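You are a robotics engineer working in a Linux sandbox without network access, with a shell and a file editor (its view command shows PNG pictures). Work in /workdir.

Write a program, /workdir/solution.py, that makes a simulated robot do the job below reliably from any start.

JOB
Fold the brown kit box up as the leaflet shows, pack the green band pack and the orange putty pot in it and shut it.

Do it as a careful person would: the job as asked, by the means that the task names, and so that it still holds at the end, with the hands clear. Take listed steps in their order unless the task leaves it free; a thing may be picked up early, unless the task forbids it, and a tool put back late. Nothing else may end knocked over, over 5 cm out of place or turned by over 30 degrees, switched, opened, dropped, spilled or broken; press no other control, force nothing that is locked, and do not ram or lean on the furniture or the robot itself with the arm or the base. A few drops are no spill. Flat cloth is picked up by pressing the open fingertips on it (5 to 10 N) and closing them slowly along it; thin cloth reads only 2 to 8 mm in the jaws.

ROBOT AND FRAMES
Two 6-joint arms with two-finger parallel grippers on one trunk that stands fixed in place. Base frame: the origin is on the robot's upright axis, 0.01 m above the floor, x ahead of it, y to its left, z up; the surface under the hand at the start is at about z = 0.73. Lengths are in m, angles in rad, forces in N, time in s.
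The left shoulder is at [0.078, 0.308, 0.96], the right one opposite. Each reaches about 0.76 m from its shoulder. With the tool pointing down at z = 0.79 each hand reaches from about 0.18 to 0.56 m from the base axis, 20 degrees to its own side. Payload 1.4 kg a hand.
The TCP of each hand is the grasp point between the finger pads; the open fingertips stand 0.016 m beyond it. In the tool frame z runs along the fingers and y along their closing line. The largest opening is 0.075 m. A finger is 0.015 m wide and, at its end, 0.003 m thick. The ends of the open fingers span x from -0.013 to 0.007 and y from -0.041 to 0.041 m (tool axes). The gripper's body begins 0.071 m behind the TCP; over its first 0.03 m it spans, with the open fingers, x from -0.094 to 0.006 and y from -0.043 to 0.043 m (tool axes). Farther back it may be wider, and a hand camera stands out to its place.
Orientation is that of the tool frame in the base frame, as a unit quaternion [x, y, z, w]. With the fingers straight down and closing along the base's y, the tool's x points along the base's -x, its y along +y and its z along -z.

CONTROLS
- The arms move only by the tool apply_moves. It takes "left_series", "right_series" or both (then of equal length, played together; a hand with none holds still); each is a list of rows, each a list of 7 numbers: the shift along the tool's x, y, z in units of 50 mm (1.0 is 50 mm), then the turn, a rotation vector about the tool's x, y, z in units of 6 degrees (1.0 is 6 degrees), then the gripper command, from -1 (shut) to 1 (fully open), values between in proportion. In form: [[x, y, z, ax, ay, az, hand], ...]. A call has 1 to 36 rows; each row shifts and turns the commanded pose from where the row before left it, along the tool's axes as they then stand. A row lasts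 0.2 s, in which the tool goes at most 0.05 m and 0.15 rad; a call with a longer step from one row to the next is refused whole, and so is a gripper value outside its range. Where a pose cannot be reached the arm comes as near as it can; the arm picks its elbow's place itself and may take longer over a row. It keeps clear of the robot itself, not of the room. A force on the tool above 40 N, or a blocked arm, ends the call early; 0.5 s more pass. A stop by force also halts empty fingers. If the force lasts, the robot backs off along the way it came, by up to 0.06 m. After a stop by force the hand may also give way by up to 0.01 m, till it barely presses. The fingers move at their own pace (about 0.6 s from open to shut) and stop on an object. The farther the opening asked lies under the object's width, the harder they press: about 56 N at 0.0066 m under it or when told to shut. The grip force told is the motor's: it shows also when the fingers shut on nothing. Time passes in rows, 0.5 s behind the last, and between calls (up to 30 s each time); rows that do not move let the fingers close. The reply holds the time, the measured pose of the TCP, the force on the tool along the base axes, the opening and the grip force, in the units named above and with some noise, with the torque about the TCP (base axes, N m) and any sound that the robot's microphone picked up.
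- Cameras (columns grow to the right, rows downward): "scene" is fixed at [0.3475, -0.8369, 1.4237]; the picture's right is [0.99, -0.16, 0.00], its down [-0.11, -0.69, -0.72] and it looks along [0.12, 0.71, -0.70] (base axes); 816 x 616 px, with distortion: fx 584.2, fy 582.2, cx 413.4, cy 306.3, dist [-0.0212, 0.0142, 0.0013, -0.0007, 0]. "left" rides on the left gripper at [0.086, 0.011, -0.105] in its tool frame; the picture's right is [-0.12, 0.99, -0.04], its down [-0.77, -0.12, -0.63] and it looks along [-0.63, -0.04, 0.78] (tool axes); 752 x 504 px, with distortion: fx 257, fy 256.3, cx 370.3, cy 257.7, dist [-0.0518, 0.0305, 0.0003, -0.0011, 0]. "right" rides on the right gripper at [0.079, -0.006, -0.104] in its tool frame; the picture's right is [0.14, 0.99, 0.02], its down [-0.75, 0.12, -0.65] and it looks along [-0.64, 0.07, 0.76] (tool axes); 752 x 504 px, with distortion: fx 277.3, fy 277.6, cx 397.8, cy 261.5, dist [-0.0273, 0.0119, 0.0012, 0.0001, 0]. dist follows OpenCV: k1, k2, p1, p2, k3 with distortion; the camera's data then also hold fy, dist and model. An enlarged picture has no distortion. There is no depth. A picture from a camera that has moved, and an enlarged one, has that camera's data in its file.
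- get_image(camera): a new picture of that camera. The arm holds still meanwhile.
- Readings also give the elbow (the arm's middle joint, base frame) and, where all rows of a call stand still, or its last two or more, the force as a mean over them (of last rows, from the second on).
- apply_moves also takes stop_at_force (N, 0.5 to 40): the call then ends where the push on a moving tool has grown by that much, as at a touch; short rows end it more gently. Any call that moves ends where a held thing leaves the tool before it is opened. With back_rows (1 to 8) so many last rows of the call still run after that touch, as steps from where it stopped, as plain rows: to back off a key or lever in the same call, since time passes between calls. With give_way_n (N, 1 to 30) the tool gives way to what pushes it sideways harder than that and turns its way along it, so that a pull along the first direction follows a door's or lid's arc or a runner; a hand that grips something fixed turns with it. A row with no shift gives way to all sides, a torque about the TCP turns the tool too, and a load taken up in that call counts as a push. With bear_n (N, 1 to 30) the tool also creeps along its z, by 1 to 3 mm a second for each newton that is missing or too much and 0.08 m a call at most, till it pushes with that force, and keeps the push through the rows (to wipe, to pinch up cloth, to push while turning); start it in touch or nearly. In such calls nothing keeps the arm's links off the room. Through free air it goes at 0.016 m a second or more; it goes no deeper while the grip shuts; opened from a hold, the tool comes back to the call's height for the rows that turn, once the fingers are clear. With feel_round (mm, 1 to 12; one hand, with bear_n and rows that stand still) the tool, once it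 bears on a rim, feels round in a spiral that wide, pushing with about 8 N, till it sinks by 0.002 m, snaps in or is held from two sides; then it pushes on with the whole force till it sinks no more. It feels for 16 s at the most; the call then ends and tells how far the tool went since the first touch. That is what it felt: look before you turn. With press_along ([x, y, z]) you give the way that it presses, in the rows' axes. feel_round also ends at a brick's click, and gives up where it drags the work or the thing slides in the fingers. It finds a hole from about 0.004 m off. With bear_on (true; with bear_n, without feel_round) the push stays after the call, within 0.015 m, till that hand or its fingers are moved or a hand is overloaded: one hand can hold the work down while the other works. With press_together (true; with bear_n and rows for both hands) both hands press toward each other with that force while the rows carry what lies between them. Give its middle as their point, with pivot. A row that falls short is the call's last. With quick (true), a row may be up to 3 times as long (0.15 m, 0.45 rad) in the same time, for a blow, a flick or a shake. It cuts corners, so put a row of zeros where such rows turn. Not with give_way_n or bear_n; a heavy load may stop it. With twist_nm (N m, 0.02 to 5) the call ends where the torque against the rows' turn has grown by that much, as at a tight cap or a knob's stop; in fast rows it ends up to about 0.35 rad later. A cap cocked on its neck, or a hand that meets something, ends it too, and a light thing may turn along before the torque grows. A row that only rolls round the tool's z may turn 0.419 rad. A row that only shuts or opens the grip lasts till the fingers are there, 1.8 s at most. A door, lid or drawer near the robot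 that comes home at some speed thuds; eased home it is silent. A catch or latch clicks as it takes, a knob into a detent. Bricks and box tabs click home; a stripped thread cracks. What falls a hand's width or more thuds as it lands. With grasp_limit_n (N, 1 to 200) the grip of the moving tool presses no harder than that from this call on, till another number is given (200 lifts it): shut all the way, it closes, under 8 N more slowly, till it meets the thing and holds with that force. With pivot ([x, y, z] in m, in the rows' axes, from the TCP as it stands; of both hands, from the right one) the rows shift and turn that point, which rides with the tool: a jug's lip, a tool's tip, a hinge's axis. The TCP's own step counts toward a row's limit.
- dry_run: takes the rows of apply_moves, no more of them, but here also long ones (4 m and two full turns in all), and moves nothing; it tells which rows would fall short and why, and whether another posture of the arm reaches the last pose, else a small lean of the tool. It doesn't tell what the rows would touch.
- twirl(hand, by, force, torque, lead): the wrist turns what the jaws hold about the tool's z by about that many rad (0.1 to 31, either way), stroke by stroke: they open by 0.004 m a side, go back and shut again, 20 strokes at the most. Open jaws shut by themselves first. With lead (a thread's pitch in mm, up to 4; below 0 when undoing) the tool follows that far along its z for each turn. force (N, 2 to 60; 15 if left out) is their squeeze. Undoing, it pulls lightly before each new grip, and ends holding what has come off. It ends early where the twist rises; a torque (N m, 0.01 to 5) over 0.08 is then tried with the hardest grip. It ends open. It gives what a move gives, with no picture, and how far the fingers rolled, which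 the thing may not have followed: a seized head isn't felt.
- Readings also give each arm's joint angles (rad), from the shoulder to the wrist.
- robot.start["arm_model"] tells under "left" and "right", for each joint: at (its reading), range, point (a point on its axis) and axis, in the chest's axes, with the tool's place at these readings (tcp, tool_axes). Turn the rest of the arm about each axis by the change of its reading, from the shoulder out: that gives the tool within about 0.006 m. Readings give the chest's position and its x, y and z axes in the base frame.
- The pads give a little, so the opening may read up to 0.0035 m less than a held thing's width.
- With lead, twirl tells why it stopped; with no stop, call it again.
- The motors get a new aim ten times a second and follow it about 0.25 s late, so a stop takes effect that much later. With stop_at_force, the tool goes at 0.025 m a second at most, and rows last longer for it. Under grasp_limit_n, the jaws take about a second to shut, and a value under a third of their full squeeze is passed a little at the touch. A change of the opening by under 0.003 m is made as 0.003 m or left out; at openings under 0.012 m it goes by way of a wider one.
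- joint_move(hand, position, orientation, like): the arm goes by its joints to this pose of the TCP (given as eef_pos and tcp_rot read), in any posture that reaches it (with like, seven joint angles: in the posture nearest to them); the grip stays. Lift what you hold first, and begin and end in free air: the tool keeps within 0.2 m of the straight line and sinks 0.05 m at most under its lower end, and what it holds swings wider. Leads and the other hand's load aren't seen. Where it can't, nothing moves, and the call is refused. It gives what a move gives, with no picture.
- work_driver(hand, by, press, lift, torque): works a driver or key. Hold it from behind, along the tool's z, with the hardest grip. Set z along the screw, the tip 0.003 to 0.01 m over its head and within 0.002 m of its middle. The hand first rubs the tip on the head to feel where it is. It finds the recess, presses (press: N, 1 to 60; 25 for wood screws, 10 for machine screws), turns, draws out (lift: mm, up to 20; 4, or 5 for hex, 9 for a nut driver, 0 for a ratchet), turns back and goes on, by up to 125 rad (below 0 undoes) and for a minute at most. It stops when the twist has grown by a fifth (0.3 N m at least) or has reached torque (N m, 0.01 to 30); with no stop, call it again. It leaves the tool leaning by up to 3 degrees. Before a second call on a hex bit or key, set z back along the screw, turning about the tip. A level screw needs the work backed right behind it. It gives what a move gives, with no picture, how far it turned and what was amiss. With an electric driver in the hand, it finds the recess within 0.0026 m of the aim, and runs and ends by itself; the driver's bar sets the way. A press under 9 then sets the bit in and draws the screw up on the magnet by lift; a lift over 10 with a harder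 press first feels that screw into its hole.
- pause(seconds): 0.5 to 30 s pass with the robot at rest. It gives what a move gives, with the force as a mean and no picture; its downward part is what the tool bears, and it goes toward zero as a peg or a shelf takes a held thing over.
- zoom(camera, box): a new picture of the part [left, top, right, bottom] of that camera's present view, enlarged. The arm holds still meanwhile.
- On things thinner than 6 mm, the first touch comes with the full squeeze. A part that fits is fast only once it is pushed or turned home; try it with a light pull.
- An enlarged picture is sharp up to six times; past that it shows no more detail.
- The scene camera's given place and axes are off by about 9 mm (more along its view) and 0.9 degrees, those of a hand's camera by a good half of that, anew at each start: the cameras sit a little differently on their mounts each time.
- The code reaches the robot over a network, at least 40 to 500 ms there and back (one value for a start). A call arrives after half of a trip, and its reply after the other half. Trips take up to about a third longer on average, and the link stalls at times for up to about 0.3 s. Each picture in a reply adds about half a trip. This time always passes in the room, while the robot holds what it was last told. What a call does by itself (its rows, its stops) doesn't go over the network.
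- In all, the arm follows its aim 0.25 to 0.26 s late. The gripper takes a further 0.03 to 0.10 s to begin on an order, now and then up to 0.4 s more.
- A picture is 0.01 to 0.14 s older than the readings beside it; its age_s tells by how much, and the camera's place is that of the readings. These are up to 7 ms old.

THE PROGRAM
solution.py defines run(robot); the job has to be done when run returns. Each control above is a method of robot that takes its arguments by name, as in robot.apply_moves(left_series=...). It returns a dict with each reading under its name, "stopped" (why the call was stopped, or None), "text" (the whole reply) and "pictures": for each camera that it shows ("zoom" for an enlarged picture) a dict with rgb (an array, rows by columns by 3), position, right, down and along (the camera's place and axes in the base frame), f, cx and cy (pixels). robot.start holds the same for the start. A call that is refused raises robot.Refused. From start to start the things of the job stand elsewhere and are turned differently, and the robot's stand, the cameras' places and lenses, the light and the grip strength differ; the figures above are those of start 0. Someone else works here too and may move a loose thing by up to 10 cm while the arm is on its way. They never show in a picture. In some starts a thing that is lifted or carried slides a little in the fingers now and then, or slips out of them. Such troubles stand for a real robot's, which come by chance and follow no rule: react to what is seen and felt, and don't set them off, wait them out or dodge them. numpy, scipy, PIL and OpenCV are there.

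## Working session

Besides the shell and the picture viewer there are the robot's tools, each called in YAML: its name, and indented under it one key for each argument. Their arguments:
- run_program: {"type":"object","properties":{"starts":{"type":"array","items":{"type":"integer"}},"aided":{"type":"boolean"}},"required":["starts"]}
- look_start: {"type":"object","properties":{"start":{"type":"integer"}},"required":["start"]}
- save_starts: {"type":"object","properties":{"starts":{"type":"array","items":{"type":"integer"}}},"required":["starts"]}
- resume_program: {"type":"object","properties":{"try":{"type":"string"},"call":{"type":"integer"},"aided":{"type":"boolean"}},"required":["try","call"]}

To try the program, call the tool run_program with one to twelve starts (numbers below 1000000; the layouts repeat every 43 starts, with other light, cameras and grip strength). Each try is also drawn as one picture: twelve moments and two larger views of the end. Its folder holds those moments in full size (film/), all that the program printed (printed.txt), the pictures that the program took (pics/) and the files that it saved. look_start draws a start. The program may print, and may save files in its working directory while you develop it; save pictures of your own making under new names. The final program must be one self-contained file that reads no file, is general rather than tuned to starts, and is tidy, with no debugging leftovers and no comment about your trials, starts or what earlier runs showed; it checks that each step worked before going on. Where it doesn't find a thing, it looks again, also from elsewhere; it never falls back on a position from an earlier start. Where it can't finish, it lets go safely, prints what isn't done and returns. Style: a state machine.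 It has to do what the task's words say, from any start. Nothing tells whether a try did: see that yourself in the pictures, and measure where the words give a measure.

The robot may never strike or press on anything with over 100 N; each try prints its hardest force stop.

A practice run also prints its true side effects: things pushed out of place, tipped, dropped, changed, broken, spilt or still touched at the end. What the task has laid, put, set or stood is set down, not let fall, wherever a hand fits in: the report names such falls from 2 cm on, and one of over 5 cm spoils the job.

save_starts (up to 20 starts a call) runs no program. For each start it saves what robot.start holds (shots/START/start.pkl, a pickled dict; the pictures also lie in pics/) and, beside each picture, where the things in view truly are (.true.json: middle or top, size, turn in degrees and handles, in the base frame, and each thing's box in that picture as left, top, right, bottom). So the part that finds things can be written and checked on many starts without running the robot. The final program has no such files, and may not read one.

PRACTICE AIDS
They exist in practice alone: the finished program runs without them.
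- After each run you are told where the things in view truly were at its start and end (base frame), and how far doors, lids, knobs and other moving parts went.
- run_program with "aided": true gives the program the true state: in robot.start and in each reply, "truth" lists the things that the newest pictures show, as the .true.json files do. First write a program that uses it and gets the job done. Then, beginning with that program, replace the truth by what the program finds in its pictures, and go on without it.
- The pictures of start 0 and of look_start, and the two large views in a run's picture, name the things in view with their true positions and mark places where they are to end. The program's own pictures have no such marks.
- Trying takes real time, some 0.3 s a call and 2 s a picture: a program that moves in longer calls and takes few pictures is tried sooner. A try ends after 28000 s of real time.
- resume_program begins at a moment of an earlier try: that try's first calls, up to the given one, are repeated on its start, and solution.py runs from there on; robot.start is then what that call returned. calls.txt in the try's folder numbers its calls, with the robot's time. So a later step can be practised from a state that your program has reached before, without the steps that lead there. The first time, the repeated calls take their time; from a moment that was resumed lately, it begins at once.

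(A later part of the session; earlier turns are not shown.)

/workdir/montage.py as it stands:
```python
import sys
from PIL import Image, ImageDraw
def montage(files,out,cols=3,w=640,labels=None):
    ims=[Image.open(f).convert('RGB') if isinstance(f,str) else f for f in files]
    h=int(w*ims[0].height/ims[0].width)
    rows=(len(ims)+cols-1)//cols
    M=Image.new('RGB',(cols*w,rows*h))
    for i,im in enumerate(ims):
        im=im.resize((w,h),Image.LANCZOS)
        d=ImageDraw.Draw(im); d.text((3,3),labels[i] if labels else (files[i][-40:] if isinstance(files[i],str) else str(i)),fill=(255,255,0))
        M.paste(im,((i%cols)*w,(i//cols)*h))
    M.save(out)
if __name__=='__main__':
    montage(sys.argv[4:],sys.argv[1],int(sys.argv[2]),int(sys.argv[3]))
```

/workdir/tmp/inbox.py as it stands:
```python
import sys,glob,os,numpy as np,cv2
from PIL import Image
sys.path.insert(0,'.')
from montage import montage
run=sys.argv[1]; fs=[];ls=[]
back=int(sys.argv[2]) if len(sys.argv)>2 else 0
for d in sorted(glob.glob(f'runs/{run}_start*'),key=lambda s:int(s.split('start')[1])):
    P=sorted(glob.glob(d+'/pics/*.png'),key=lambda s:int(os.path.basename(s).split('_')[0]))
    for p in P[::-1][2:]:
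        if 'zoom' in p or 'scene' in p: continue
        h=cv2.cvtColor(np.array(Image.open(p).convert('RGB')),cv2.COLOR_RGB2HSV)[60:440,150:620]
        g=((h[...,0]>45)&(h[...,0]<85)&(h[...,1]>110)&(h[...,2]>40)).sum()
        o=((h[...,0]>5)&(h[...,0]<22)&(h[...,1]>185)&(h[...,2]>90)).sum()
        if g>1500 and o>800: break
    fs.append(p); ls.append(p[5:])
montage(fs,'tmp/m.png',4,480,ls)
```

```bash
cd /workdir && awk 'NR>=330{printf "%s:%s:%s ", $1,$2,substr($4,1,3); if(NF>4){for(i=5;i<=NF;i++)printf "%s ",$i}}' runs/105_start72/calls.txt; echo; sed -n '/    def tuck/,/^    def [a-su-z]/p' src/h_skills.py; grep -n "def \|would_meet" src/h_skills.py; rm -f tmp/m.png; python3 tmp/inbox.py 105
```

```text
330:787.2:get 331:788.4:app 332:788.6:get 333:789.6:app 334:790.4:app 335:793.6:app 336:796.1:app 337:799.1:app 338:807.0:app 339:807.8:app 340:808.6:joi 341:813.1:app 342:813.9:joi 343:821.8:app 344:822.9:app 345:823.0:get 346:831.0:app 347:832.0:app 348:838.5:app 349:838.6:get 350:859.0:app 351:859.1:get 352:861.1:app 353:861.9:app 354:862.9:app 355:863.7:app 356:864.5:app 357:865.6:app 358:873.4:app 359:873.5:get 360:874.9:app 361:875.0:get 362:876.1:app 363:876.9:app 364:880.1:app 365:882.5:app 366:885.7:app 367:893.6:app 368:894.5:joi 369:898.9:app 370:899.8:joi 371:907.9:app 372:908.9:app 373:909.0:get 374:916.9:app 375:917.9:app 376:924.5:app 377:924.5:get 378:938.6:app 379:942.0:app 380:942.1:get 381:944.0:app 382:944.9:app 383:945.9:app 384:946.7:app 385:947.5:app 386:948.6:app 387:956.4:app 388:956.5:get 389:956.9:get 390:963.6:app 391:963.7:get 392:964.1:get 393:965.3:app 394:966.1:app 395:969.0:app 396:971.3:app 397:974.5:app 398:982.1:app 399:983.0:joi 400:986.7:app 401:987.5:joi 402:995.4:app 403:996.6:app 404:996.8:get 405:1004.7:app 406:1006.0:app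 407:1012.0:app 408:1012.1:get 409:1031.2:app 410:1034.8:app 411:1034.9:get 412:1036.8:app 413:1037.7:app 414:1038.7:app 415:1039.5:app 416:1040.3:app 417:1041.1:app 418:1042.2:app 419:1049.8:app 420:1049.9:get 421:1051.0:app 422:1051.2:get 423:1051.6:get 424:1052.7:app 425:1053.5:app 426:1056.3:app 427:1058.6:app 428:1061.6:app 429:1069.3:app 430:1070.1:joi 431:1073.4:app 432:1074.2:joi 433:1082.1:app 434:1083.4:app 435:1083.5:get 436:1091.4:app 437:1092.6:app 438:1098.7:app 439:1098.8:get 440:1116.0:app 441:1116.1:get 442:1118.0:app 443:1118.8:app 444:1119.8:app 445:1120.6:app 446:1121.5:app 447:1122.3:app 448:1123.3:app 449:1131.1:app 450:1131.2:get 451:1131.6:get 452:1138.7:app 453:1138.8:get 454:1139.9:app 455:1140.7:app 456:1143.6:app 457:1145.8:app 458:1148.9:app 459:1156.6:app 460:1157.4:joi 461:1161.1:app 462:1161.9:joi 463:1169.8:app 464:1170.8:app 465:1170.9:get 466:1178.9:app 467:1180.0:app 468:1186.5:app 469:1186.6:get 470:1201.5:app 471:1205.6:app 472:1205.7:get 473:1207.5:app 474:1208.4:app 475:1209.4:app 476:1210.2:app 477:1211.0:app 478:1212.0:app 479:1219.8:app 480:1220.0:get 481:1221.3:app 482:1221.4:get 483:1222.5:app 484:1223.3:app 485:1226.4:app 486:1228.8:app 487:1231.9:app 488:1239.8:app 489:1240.6:app 490:1241.4:joi 491:1244.5:app 492:1245.3:joi 493:1253.2:app 494:1254.4:app 495:1254.5:get 496:1262.5:app 497:1263.7:app 498:1270.0:app 499:1270.1:get 500:1288.2:app 501:1291.9:app 502:1292.0:get 503:1293.9:app 504:1294.7:app 505:1295.7:app 506:1296.5:app 507:1297.5:app 508:1305.2:app 509:1305.3:get 510:1306.8:app 511:1307.6:app 512:1310.4:app 513:1312.7:app 514:1315.7:app 515:1321.8:app 516:1322.6:joi 517:1327.1:app 518:1327.9:joi 519:1335.8:app 520:1337.0:app 521:1337.1:get 522:1345.1:app 523:1346.4:app 524:1352.7:app 525:1352.8:get 526:1371.3:app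 527:1375.2:app 528:1375.3:get 529:1377.2:app 530:1378.0:app 531:1379.0:app 532:1379.9:app 533:1380.7:app 534:1381.7:app 535:1389.3:app 536:1389.4:get 537:1389.8:get 538:1391.4:app 539:1391.5:get 540:1392.8:app 541:1393.6:app 542:1396.6:app 543:1398.9:app 544:1401.9:app 545:1409.9:app 546:1410.7:app 547:1411.6:joi 548:1414.7:app 549:1415.5:joi 
    def tuck(self, ear, spots, peak):
        belief, side = self.belief, PANELS[ear].parent
        start = belief.angles[ear]
        stages = [(start, 1), (max(start, 45), 2), (95, 1.5), (peak, 1.5)]
        strokes = self.families(Tuck, (stages, ear, belief.angles[side]), [HANDS],
                                [(-30, 25), (-9, -2), (-20, 30), (AJAR, OPEN)])
        stroke = self.take_places(strokes, spots, 18)
        self.lower(stroke)
        self.expected = {ear: ANY_ANGLE}
        if start < 50:
            self.work(stroke, [(angle, 1.5) for angle in np.linspace(start, 50, 8)], 0.012)
        self.where(stroke.hand)
        ang(self,stroke.hand)
        angle, force = self.drive(stroke, max(start, 50), peak, 1.2)
        self.ease_off(stroke, angle, force, self.rests({ear: angle})[ear])
        belief.expect(side, min(belief.angles[side], 81), 6)
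        self.look(*HANDS)
        return angle

    def roll(self, spots):
22:def off_line(stroke, hold):
32:    def __init__(self, robot):
36:    def choose(self, *search):
45:    def families(self, kind, given, choices, bounds, boxes=None):
50:        def spaces(hand, touching):
53:        def stands(plan):
58:    def holds(self, area, force, folds, boxes=None):
72:    def home_in(self, hand, place):
82:    def take_places(self, strokes, area, force, folds=()):
91:    def hold_down(self, hold):
102:    def brace(self, push):
108:    def lift_off(self):
115:    def lower(self, stroke):
124:    def work(self, stroke, stages, step=0.012):
132:    def drive(self, stroke, angle, goal, force):
146:    def ease_off(self, stroke, angle, force, rest):
156:    def rests(self, peaks):
160:    def pushes(self, kind, stages, hinges, keys, depth=0.0):
168:    def close_in(self, stroke, force):
181:    def prise(self, hinges, keys, spots, force, peak=42):
197:    def push(self, hinges, keys, spots, peak, force, kind=Push):
218:    def tuck(self, ear, spots, peak):
237:    def roll(self, spots):
262:    def note_tabs(self):
270:    def roll_over(self, stroke, start, taut):
295:    def unroll(self, spots):
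308:    def pinch(self, clasp):
318:    def bear_down(self, hand, pose, forces):
321:    def come_over(self, plan):
327:    def presses(self, hands):
330:    def wedging(self, chock, push, down):
337:    def seat(self, clasp, chock):
342:        def shove(most, down=0):
346:                if not self.would_meet([goal], 0.008):
362:    def unchock(self, chock):
369:    def chock_wall(self, clasp, chock, retries=2):
385:    def clinch(self, clasp, chock):
414:    def press_home(self):
429:    def pokes(self, keys, hand, gap=SHUT):
432:    def follow(self, poke, first, last, step=0.015):
435:    def raise_back(self):
468:    def shut_lid(self):
512:    def poise_lid(self, back, front):
527:    def enter_flap(self, back, front, trim):
530:        def backing(number, push):
541:    def press_lid(self):
555:    def drag(self, stand):
570:    def grips(self, walls, stand):
574:    def grip_wall(self, grip):
583:    def slide(self, grip, stand):
593:    def shift(self, walls, stand):
600:    def skim(self, hand, pose, way):
610:    def draw_out(self, walls, covered, stand):
631:    def viewpoint(self, hand, target, turn, sway, height):
636:    def calibrate(self, hand):
```

View /workdir/runs/105_start72/film.png

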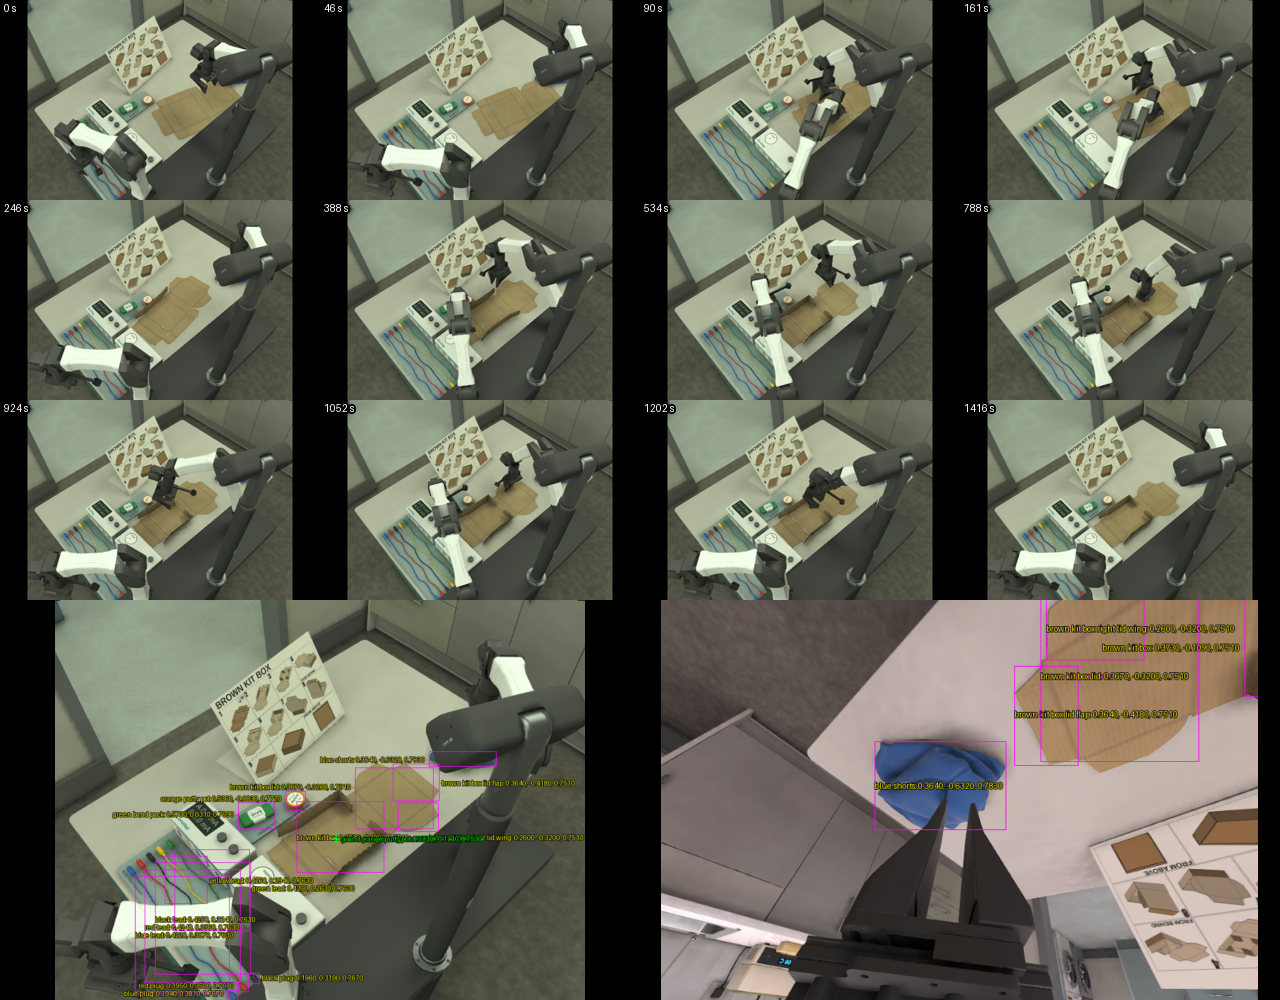

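View /workdir/tmp/m.png

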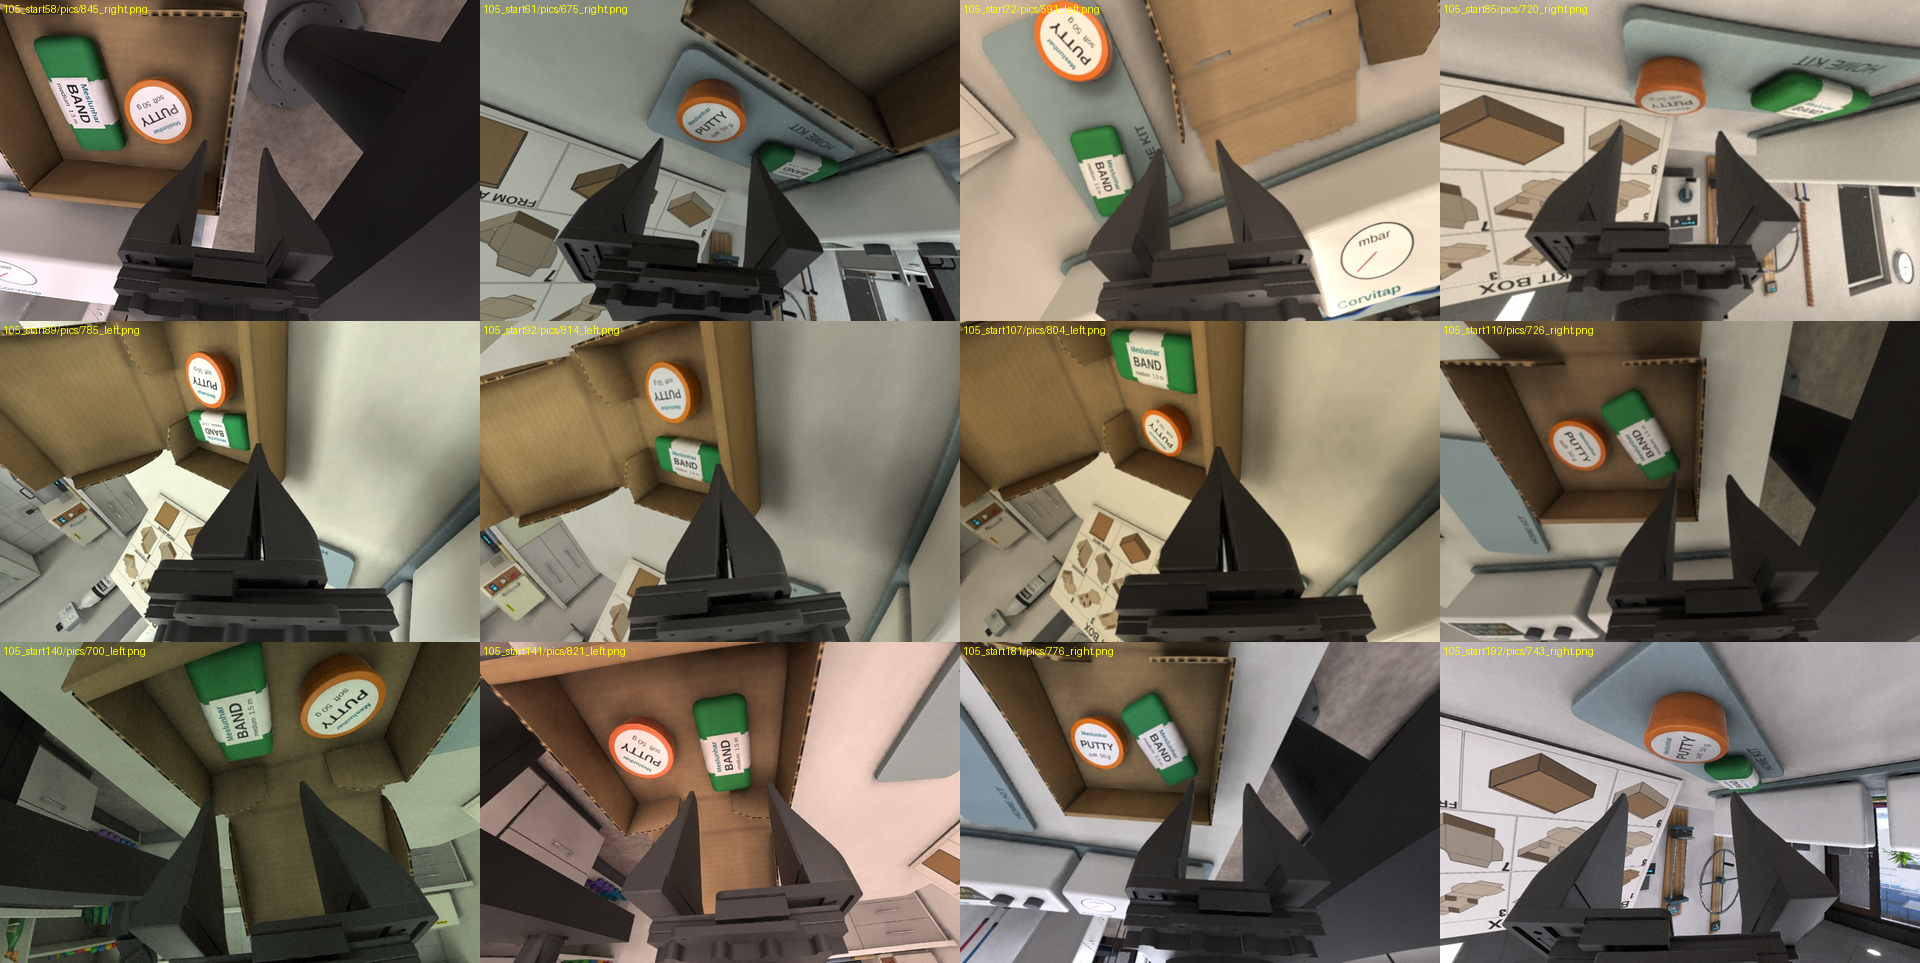

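```bash
cd /workdir && sed -n 1,160p src/h_skills.py; sed -n '/^class Stroke/,/^class [A-RU-Z]/p;/^class Tuck/,/^class [A-SU-Z]/p' src/g_strokes.py; ls runs/105_start72/pics/*.png | sed 's/.*\///' | sort -n | tail -62 | tr '\n' ' '
```

```text
# ----------------------------------------------------------------------------
# Handling card
# ----------------------------------------------------------------------------

PITCH = (-38, 38)
SIGNS = (1, -1)
ON_FLOOR = (-65, 65), (-65, 65)
ON_LID = (-65, 65), (-230, -160)
ANYWHERE = (-76, 76), (-200, 170)
BEHIND_WALL = (-65, 65), (-200, 40)
ELASTIC = 11.5
EARS_BENT_BACK = -12
ANY_COVER = {"back": (8, 22, 36, 50, 64, 78, 89), "lid": (16, 31, 46, 61, 76, 90)}
NEARLY_SHUT = {"back": (88,), "lid": (80, 85, 90, 94.5)}
ROLLING = [(74, 40, 15), (84, 48, 20), (88, 50, 42), (88, 45, 82), (90, 55, 125)]
UNROLLED = {"front": (13, 27, 41, 54), "rim": (24,), "inner": (15, 35, 55, 73)}
LET_GO = {"front": (27, 41, 54, 88), "rim": (35, 75), "inner": (20, 45, 68, 104)}


def off_line(stroke, hold):
    """The cost of the turning moment that a stroke's first push has about the holding fingers."""
    return abs((hold.spot - stroke.base.spot(0, stroke.along)) @ stroke.base.axis) * 0.025 * stroke.pushes


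class Hands(Rig):
    """The ways in which the robot handles the box."""

    keep = 0.64

    def __init__(self, robot):
        super().__init__(robot)
        self.rehearsed = []

    def choose(self, *search):
        if self.rehearsed:
            log('planned', *self.rehearsed[0])
            return self.rehearsed.pop(0)
        room, plans = roomiest(*search)
        if room < TIGHT:
            raise NoRoom("the hands have no room for the next step")
        return plans

    def families(self, kind, given, choices, bounds, boxes=None):
        """The families of plans of a kind: one for each combination of the choices."""
        boxes = [self.belief.box] if boxes is None else boxes

        @functools.lru_cache
        def spaces(hand, touching):
            return [self.space(hand, touching, True, box) for box in boxes]

        def stands(plan):
            return ((space, *stand) for space in spaces(plan.hand, plan.touching) for stand in plan.stands(space.box))

        return [(functools.partial(kind, *given, *choice), bounds, stands) for choice in itertools.product(*choices)]

    def holds(self, area, force, folds, boxes=None):
        """The ways to hold the box down within an area, given in mm, among them the present hold."""
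        area, found = np.array(area) * MM, []
        for hand in HANDS:
            way = area.mean(1) - apply(inverse(self.belief.box), SHOULDER[hand])[:2]
            bearing = bearing_of(way)
            lean = -unit(way) * np.interp(np.linalg.norm(way), (0.42, 0.65), (0, 30))
            bounds = [*area, (bearing - 120, bearing + 120), *((mid - 35, mid + 35) for mid in lean)]
            found += self.families(Hold, (hand, force, folds), [], bounds, boxes)
        if self.hold and (np.abs(self.hold.spot[:2] - area.mean(1)) < np.ptp(area, axis=1) / 2 + MM).all():
            self.hold.cost, self.hold.force, self.hold.folds = 0, force, folds
            found += self.families(lambda: self.hold, (), [], [])
        return found

    def home_in(self, hand, place):
        """Brings a hand to a place that is given relative to the box, and looks till it is there."""
        for _ in range(3):
            pose, gap = place(self.belief.box)
            self.travel(hand, pose, gap)
            self.look(hand)
            if np.linalg.norm(apply(place(self.belief.box)[0], TIP) - apply(pose, TIP)) < 6 * MM:
                return
        raise Trouble("the hand does not find its place over the box")

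    def take_places(self, strokes, area, force, folds=()):
        """Chooses a stroke, holds the box down for it and brings the other hand over its start."""
        stroke, hold = self.choose(strokes, self.holds(area, force, folds), off_line)
        if hold is not self.hold:
            self.lift_off()
            self.hold_down(hold)
        self.home_in(stroke.hand, stroke.hover)
        return stroke

    def hold_down(self, hold):
        hand = hold.hand
        self.park(OTHER[hand])
        self.home_in(hand, hold.hover)
        self.land(hand, self.belief.box @ hold.local)
        self.felt_height(hand, hold.tip, hold.height, 11 * MM)
        self.hold, hold.pose = hold, self.belief.box @ hold.local
        self.move(hand, [self.brace(0 * Z)], 0.01)
        self.where(hand)
        self.belief.loosen_box(3 * MM, 1)

    def brace(self, push):
        """The holding hand's command against a push that is given in the box's frame."""
        hold = self.hold
        force = -0.7 * self.belief.box[:3, :3] @ (push * [1, 1, 0]) - hold.force * Z
        return pressing(hold.hand, hold.pose, force, hold.tip)

    def lift_off(self):
        if self.hold:
            hold, self.hold = self.hold, None
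            pose = self.pose(hold.hand)
            self.move(hold.hand, [pose, hold.gap, hold.gap, shifted(pose, (hold.rise + 0.01) * Z)], 0.015)
            self.belief.loosen_box(4 * MM, 1.5)

    def lower(self, stroke):
        """Brings the fingers down beside the card."""
        hand, box = stroke.hand, self.belief.box
        trim = self.settle(hand, stroke.hover(box)[0])
        self.move(hand, [shifted(stroke.hover(box, up)[0], trim) for up in (0.03, 0)], 0.015, stop_at_force=GUARD)
        log('lowered', round(self.lag(hand)[2] * 1000))
        if self.lag(hand)[2] > 10 * MM:
            raise Trouble("the fingers came down on the card")

    def work(self, stroke, stages, step=0.012):
        """Runs a stroke through these angles and forces, with the holding hand bracing against it."""
        box, rows = self.belief.box, []
        for angle, force in stages:
            rows.append({stroke.hand: stroke.command(box, angle, force),
                         self.hold.hand: self.brace(stroke.station(angle)[3] * force)})
        self.move_together(rows, step)

    def drive(self, stroke, angle, goal, force):
        """Takes a stroke on to the goal, pushing harder as long as the finger falls behind."""
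        hand, most = stroke.hand, 2.5 * force + 1
        for _ in range(int((goal - angle) / 6) + 6):
            aim = min(angle + 16, goal)
            self.work(stroke, [((angle + aim) / 2, force), (aim, force)])
            angle, miss = stroke.progress(self.belief.box, self.pose(hand), self.gap(hand), aim)
            log('drive', round(aim), round(angle), round(force, 1), round(miss * 1000))
            ang(self,hand)
            if angle > goal - 3 or miss > 0.4 * stroke.radius:
                break
            force = np.clip(force + 150 * stroke.radius * np.radians(aim - angle), 0, most)
        return min(angle, goal), force

    def ease_off(self, stroke, angle, force, rest):
        """Lets the crease set, follows the card back to where it rests, and lifts the hand."""
        self.call("pause", seconds=4)
        self.where(stroke.hand)
        ang(self,stroke.hand)
        self.work(stroke, [(angle + (rest - angle) * share, min(force, 3) * (1 - share))
                           for share in np.linspace(0.1, 1, 7)], 0.02)
        self.move(stroke.hand, [stroke.clear(self.belief.box, rest, 10 * MM, up) for up in (0, stroke.lift)], 0.02)
        self.belief.loosen_box(4 * MM, 2)

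    def rests(self, peaks):
        """Where creases come to rest after being folded to these angles."""
        return {name: max(angle - ELASTIC, 0) * self.keep for name, angle in peaks.items()}

    def pushes(self, kind, stages, hinges, keys, depth=0.0):
class Stroke(Plan):
    """The jaws stand across the hinge of a base panel; the outer finger is the one beyond it."""

    radius = 38 * MM
    pushes = 0.0
    berth, lift = 8 * MM, 0.04

    def __init__(self, stages, base, hand, flip, pitch, along):
        self.stages, self.base, self.hand, self.flip, self.along = stages, PANELS[base], hand, flip, along
        across = flip * self.base.outward
        self.upright = spin(self.base.outward, pitch) @ np.array([np.cross(Z, across), across, -Z]).T
        self.cost = pitch ** 2 / 130 * MM + abs(along) * 0.03
        self.text = f"{type(self).__name__} {hand} {base} at{along*1000:.0f} f{flip:.0f} p{pitch:.0f}"

    def __repr__(self):
        return self.text + f" g{(getattr(self,'gap',0) or 0)*1000:.0f}"

    def attitude(self, lean):
        return spin(self.base.axis, lean) @ self.upright

    def outer_tip(self, gap):
        return lowest_tip(self.upright, self.flip * gap / 2)

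    def inner_tip(self, gap):
        return self.outer_tip(-gap)

    def command(self, box, angle, force):
        """The pose and opening under which the working finger pushes with this force."""
        point, rot, gap, way = self.station(angle)
        pose = box @ tip_pose(point + way * [1, 1, 0] * PLAY * min(force, 1), rot, self.tip(gap))
        return pressing(self.hand, pose, box[:3, :3] @ way * force, self.tip(gap)), gap

    def clear(self, box, angle, back, up=0.0):
        """The pose and opening with the working finger drawn back from the card."""
        point, rot, gap, way = self.station(angle)
        return box @ tip_pose(point - unit(way * [1, 1, 0]) * back + up * Z, rot, self.tip(gap)), gap

    def stands(self, box):
        for angle, force in self.stages:
            yield *self.clear(box, angle, 0), self.angles(angle), self.command(box, angle, force)[0]
        for stand in (self.hover(box, 0), self.hover(box)):
            yield *stand, self.angles(self.stages[0][0])

    def hover(self, box, up=0.035):
        return self.clear(box, self.stages[0][0], self.berth, up)

    def progress(self, box, pose, gap, near):
        tip, angles = apply(inverse(box) @ pose, self.tip(gap)), near + np.arange(-40, 21)
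        misses = [np.linalg.norm(point + way * [1, 1, 0] * PLAY - tip)
                  for point, _, _, way in map(self.station, angles)]
        return angles[np.argmin(misses)], min(misses)


class Push(Stroke):
class Tuck(Stroke):
    """The straight edge of the outer finger takes an ear round; it starts low, to spare the side."""

    radius = 42 * MM

    def __init__(self, stages, ear, side_angle, hand, pitch, lean, turn, gap):
        self.name, self.ear, self.side = ear, PANELS[ear], PANELS[ear].parent
        flip = PANELS[self.side].axis @ self.ear.outward
        super().__init__(stages, self.side, hand, flip, flip * pitch, 0.0)
        self.touching, self.tip, self.side_angle = (ear, self.side), self.outer_tip, side_angle
        self.lean, self.gap, self.turned = lean, gap, spin(Z, -flip * turn) @ self.upright
        self.cost += abs(turn) * 0.2 * MM + (lean + 9) * MM + 0.3 * (gap - AJAR)
        self.text += f" t{turn:.0f} l{lean:.0f}"

    def angles(self, angle):
        rest = self.side_angle
        sides = rest, min(rest + 7, 96), min(rest + 5, 91.5), min(rest, 91.5)
        return {self.side: np.interp(angle, (0, 15, 60, 100), sides), self.name: angle}

    def station(self, angle):
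        pose = panel_frame(self.name, self.angles(angle))
        way, outward = pose[:3, 2], pose[:3, :3] @ self.ear.outward
        rot = spin(self.base.axis, np.interp(angle, (110, 155), (self.lean, 9))) @ self.turned
        height = np.interp(angle, (20, 60, 125, 155), (20 * MM, 28 * MM, 18 * MM, 14 * MM))
        length = (0.048 - height) / -rot[2, 2]
        edge = np.array([(0.007, self.flip * back * (FINGER + 0.2 * up), TIP[2] - up)
                         for up in (length, 0) for back in (0, 1)])
        edge = (edge - self.tip(0)) @ rot.T
        spot = apply(pose, self.ear.spot(self.radius, 0, -HALF_CARD) + 20 * MM * self.base.outward)
        point = np.linalg.solve([way, outward, Z], [way @ spot - (edge @ way).max(),
                                                    outward @ (spot - edge[0]), height])
        return point, rot, self.gap, way

    def hover(self, box, up=0.06):
        overhang = min(up, 0.035) / np.tan(np.radians(min(self.side_angle, 90)))
        return self.clear(box, self.stages[0][0], 11 * MM + overhang, up)


class Roll(Push):
241_zoom.png 245_left.png 254_right.png 256_right.png 272_left.png 273_right.png 278_right.png 286_left.png 299_left.png 304_right.png 308_right.png 316_left.png 318_left.png 331_left.png 336_right.png 339_right.png 347_left.png 350_left.png 362_left.png 367_right.png 369_right.png 376_left.png 379_left.png 392_left.png 397_right.png 399_right.png 407_left.png 410_left.png 422_left.png 427_right.png 430_right.png 438_left.png 439_scene.png 441_left.png 442_scene.png 454_left.png 458_right.png 462_right.png 471_left.png 473_left.png 474_scene.png 486_left.png 490_right.png 493_right.png 502_left.png 503_scene.png 505_left.png 517_left.png 521_right.png 525_right.png 533_left.png 535_left.png 548_left.png 553_right.png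 556_right.png 563_left.png 576_left.png 580_right.png 583_right.png 591_left.png 592_scene.png 594_left.png 
```

```bash
cd /workdir && rm -f tmp/m.png && python3 montage.py tmp/m.png 4 480 $(ls runs/105_start72/pics/*left.png | sort -t/ -k4 -n | tail -16)
```

```text
(no output)
```

View /workdir/tmp/m.png

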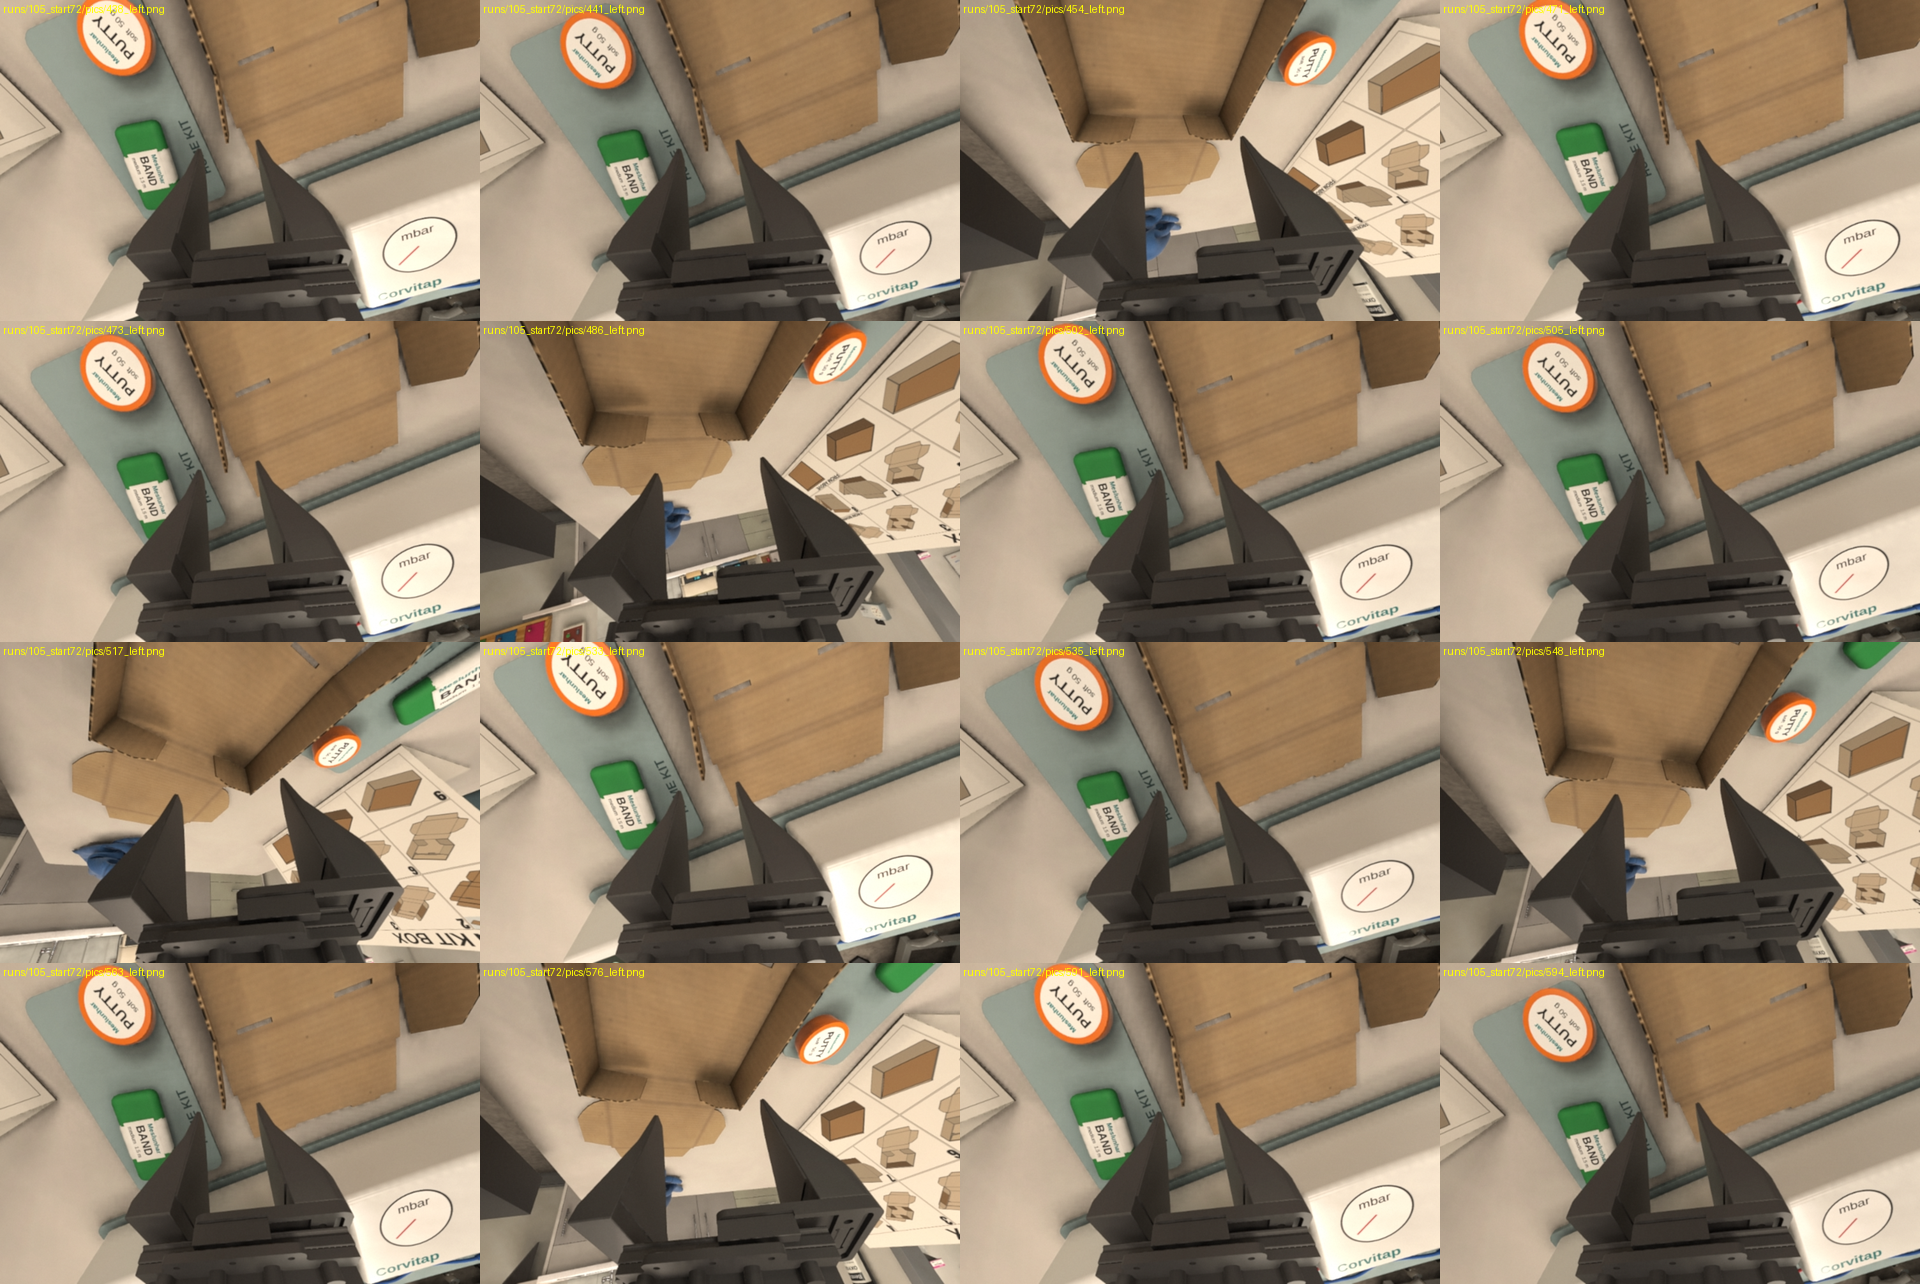

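save_starts:
  starts: [72]

```text
shots/72: start.pkl, pics/000_scene.true.json, pics/000_right.true.json, pics/000_left.true.json
```

```bash
cd /workdir && sed -n '/^class TableMap/,/^def \|^class [A-SU-Z]/p' src/i_table.py; sed -n 1,60p src/e_room.py; sed -n '/    def viewpoint/,$p' src/h_skills.py; cat runs/105_start72/pics/563_left.json; ls runs/105_start72/pics/*.png | sed 's/.*\///' | sort -n | head -22 | tr '\n' ' '
```

```text
class TableMap:
    """What surrounds the flat blank: the table's near edge, the instruments on its left, and loose things."""

    def __init__(self, belief, views):
        colours = table_colours(belief, views)
        colour = np.ma.median(colours, 0).data
        warmth = colour[..., 0] - colour[..., 2]
        self.centre = belief.box[:3, 3]
        blank = painted(apply(belief.box, outline) for outline in outlines({}))
        seen = ~colours.mask.all((0, 3))
        self.known = seen & ~grown(blank, 6 * MM)
        self.dark = (colour.mean(2) < -0.4) & (warmth > -0.4) & (GRID[..., 0] > SHADOW)
        self.fence = self.border(90, 14)
        self.brink = self.border(bearing_of(self.fence[0]) + 90, 4)
        within = (self.support(GRID) > 0.02) & (self.before_fence(GRID) > 8 * MM) & (GRID[..., 0] > SHADOW)
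        within &= np.linalg.norm((GRID - self.centre)[..., :2], axis=-1) < 0.53
        things = (np.abs(warmth - 0.07) > 0.14) | (colours.mean(3).max(0).filled(0) < -0.5)
        things = (np.where(self.known, things, warmth < -0.2) & seen & within).astype(np.uint8)
        things = cv2.morphologyEx(things, cv2.MORPH_OPEN, np.ones((3, 3)))
        table = self.centre[2]
        self.pieces = {}
        for number, contour in enumerate(cv2.findContours(things, cv2.RETR_EXTERNAL, cv2.CHAIN_APPROX_NONE)[0]):
            columns, rows = cv2.convexHull(contour)[:, 0].T
            hull = GRID[rows, columns]
            if 100 < cv2.contourArea(contour) and np.linalg.norm(hull - (0.42, -0.2, 0), axis=1).min() < 0.42:
                area = (painted([hull]) > 0) & (things > 0)
                heap = np.median(colour[area]) < -0.55 and np.median(warmth[area]) < -0.3
                self.pieces["cloth" if heap else "flat", number] = prism(hull, 0, table + (0.07 if heap else 0.01))
        taken = painted(self.pieces.values()) + (self.before_fence(GRID) < 0) > 0
        outside, inside = (cv2.distanceTransform(area.astype(np.uint8), cv2.DIST_L2, 5) for area in (~taken, taken))
        self.spare = (outside - inside) * CELL
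        for (way, distance), start, height in ((self.fence, 10 * MM, 0.125), (self.brink, 0, 0)):
            corners = [way * (distance + depth) + np.cross(way, Z) * along for depth in (start, 1) for along in (-1, 1)]
            self.pieces["border", height] = prism(corners, 0, table + height)

    def border(self, bearing, play):
        """The straight line, roughly across this bearing, at which the bright table ends: its normal and distance."""
        best = 0.2, 0.3 + self.centre @ heading(bearing), tuple(heading(bearing))
        near = self.known & (np.abs((GRID - self.centre) @ heading(bearing + 90)) < 0.33)
        for way in map(heading, bearing + np.arange(-play, play + 0.1, 0.5)):
            bins = np.clip(((GRID - self.centre)[near] @ way / CELL).astype(int), 0, 120)
            share = np.bincount(bins, self.dark[near], 121) / (np.bincount(bins, minlength=121) + 4)
            rise = np.correlate(share, [-0.1] * 6 + [-0.2] * 2 + [0.5] * 2) - 0.002 * np.arange(112)
            step = rise[15:].argmax() + 15
            best = max(best, (rise[step], (step + 8) * CELL + self.centre @ way, tuple(way)))
        return np.array(best[2]), best[1]

    def clearance(self, points):
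        return sample(self.spare, (points - CORNER)[..., 1::-1] / CELL)

    def support(self, points):
        """How far points are within the table's near edge."""
        return self.brink[1] - points @ self.brink[0]

    def before_fence(self, points):
        return self.fence[1] - points @ self.fence[0]


# ----------------------------------------------------------------------------
# The things to be packed
# ----------------------------------------------------------------------------

ROUND = np.array([heading(angle) for angle in range(5, 360, 10)])
MAT = 10 * MM


class Item:


# ----------------------------------------------------------------------------
# Room to move
# ----------------------------------------------------------------------------

DIRECTIONS = np.array([heading(137.5 * i) * np.sqrt(1 - z * z) + z * Z
                       for i, z in enumerate(np.linspace(0.005, 0.995, 90))] + [X, Y, Z])
AMPLE, ENOUGH, TIGHT, HOPELESS = 20 * MM, 3 * MM, -4.5 * MM, -60 * MM
PADDING = np.repeat([7 * MM, 14 * MM], [len(hand_parts(0.0)), len(LINK_PARTS)])
MOST_STRAIN = 0.12
FINGER_PARTS = 6
ASIDE = [heading(bearing) * distance for distance in (0.04, 0.08, 0.13) for bearing in range(0, 360, 45)]
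CHANCE = np.random.default_rng(0)


class Trouble(Exception):
    """A step did not work."""


class NoRoom(Trouble):
    """A step cannot be made where things now stand."""


class Unseen(Trouble):
    """The pictures do not show what they should."""


def extents(parts, directions):
    along = parts.transpose(1, 0, 2).astype(np.float32) @ directions
    return along.min(0), along.max(0)


def distances(these, those):
    """The gaps between two sets of convex pieces that are given by their extents."""
    return np.maximum(these[0][:, None] - those[1], those[0] - these[1][:, None]).max(2)


class Space:
    """What one arm has to keep clear of: the box, and convex pieces with the distances to be kept."""

    def __init__(self, hand, offsets, box, angles, pieces, touching):
        self.hand, self.offsets, self.box, self.angles, self.touching = hand, offsets, box, angles, touching
        faces = [unit(np.cross(piece[1] - piece[0], Z)) for piece, _ in pieces if np.ptp(piece[:, :2]) > 1]
        self.directions = np.vstack([DIRECTIONS, box[:3, :2].T, *faces]).T.astype(np.float32)
        self.pieces = np.concatenate([extents(piece[None], self.directions) for piece, _ in pieces], 1)
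        self.needs = np.array([np.broadcast_to(need, 2) for _, need in pieces]).T
        self.load = np.zeros((0, 8, 3))
        self.folded = functools.lru_cache(50)(self.fold)

    def fold(self, changes):
        """The extents of all pieces with the box so folded, and the distances that each arm part keeps."""
        frames = panel_frames({**self.angles, **dict(changes)})
        slabs = np.array([apply(self.box @ frames[name], panel.slab) for name, panel in PANELS.items()])
        fingers = [-1 if name in self.touching or pose[2, 2] > 0.99 > 100 * pose[2, 3] else 5 * MM
                   for name, pose in frames.items()]
        needs = np.c_[[fingers, [4 * MM] * len(PANELS)], self.needs]
        others = len(hand_parts(0.0)) + len(LINK_PARTS) + len(self.load) - FINGER_PARTS
        return (np.concatenate([extents(slabs, self.directions), self.pieces], 1),
                np.repeat(needs, (FINGER_PARTS, others), 0))
    def viewpoint(self, hand, target, turn, sway, height):
        peer, = self.choose(self.families(Peer, (hand, target, turn, sway, height), [],
                                          [(-0.05, 0.2), (5, 38), (0, 0.08)]))
        return peer.pose

    def calibrate(self, hand):
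        self.park(OTHER[hand])
        views = []
        for spot, turn, sway, height in (((0, 0, 0), 70, 15, 0.16), ((0.04, 0, 0), 0, 0, 0.19),
                                         ((0.06, 0.04, 0), -70, -15, 0.1)):
            self.travel(hand, self.viewpoint(hand, apply(self.belief.box, spot), turn, sway, height), OPEN)
            views.append(self.picture(hand))
        find_fingertips(self.belief, hand, views)
        for view in views:
            self.take_in([view], {})
        return views
{"position": [0.4719, -0.0142, 0.9714], "right": [-0.9222, 0.3795, 0.0748], "down": [0.3849, 0.8816, 0.2732], "along": [0.0377, 0.2807, -0.959], "f": 307.7, "cx": 359.7, "cy": 252.0, "fy": 308.0, "dist": [0.0079, 0.0075, -0.0008, 0.0003, 0], "model": "radial", "age_s": 0.105}000_left.png 000_right.png 000_scene.png 001_scene.png 002_left.png 003_right.png 007_right.png 009_right.png 012_right.png 018_left.png 020_left.png 023_left.png 027_scene.png 031_left.png 041_right.png 061_right.png 066_left.png 072_right.png 078_left.png 088_right.png 110_right.png 115_right.png 
```

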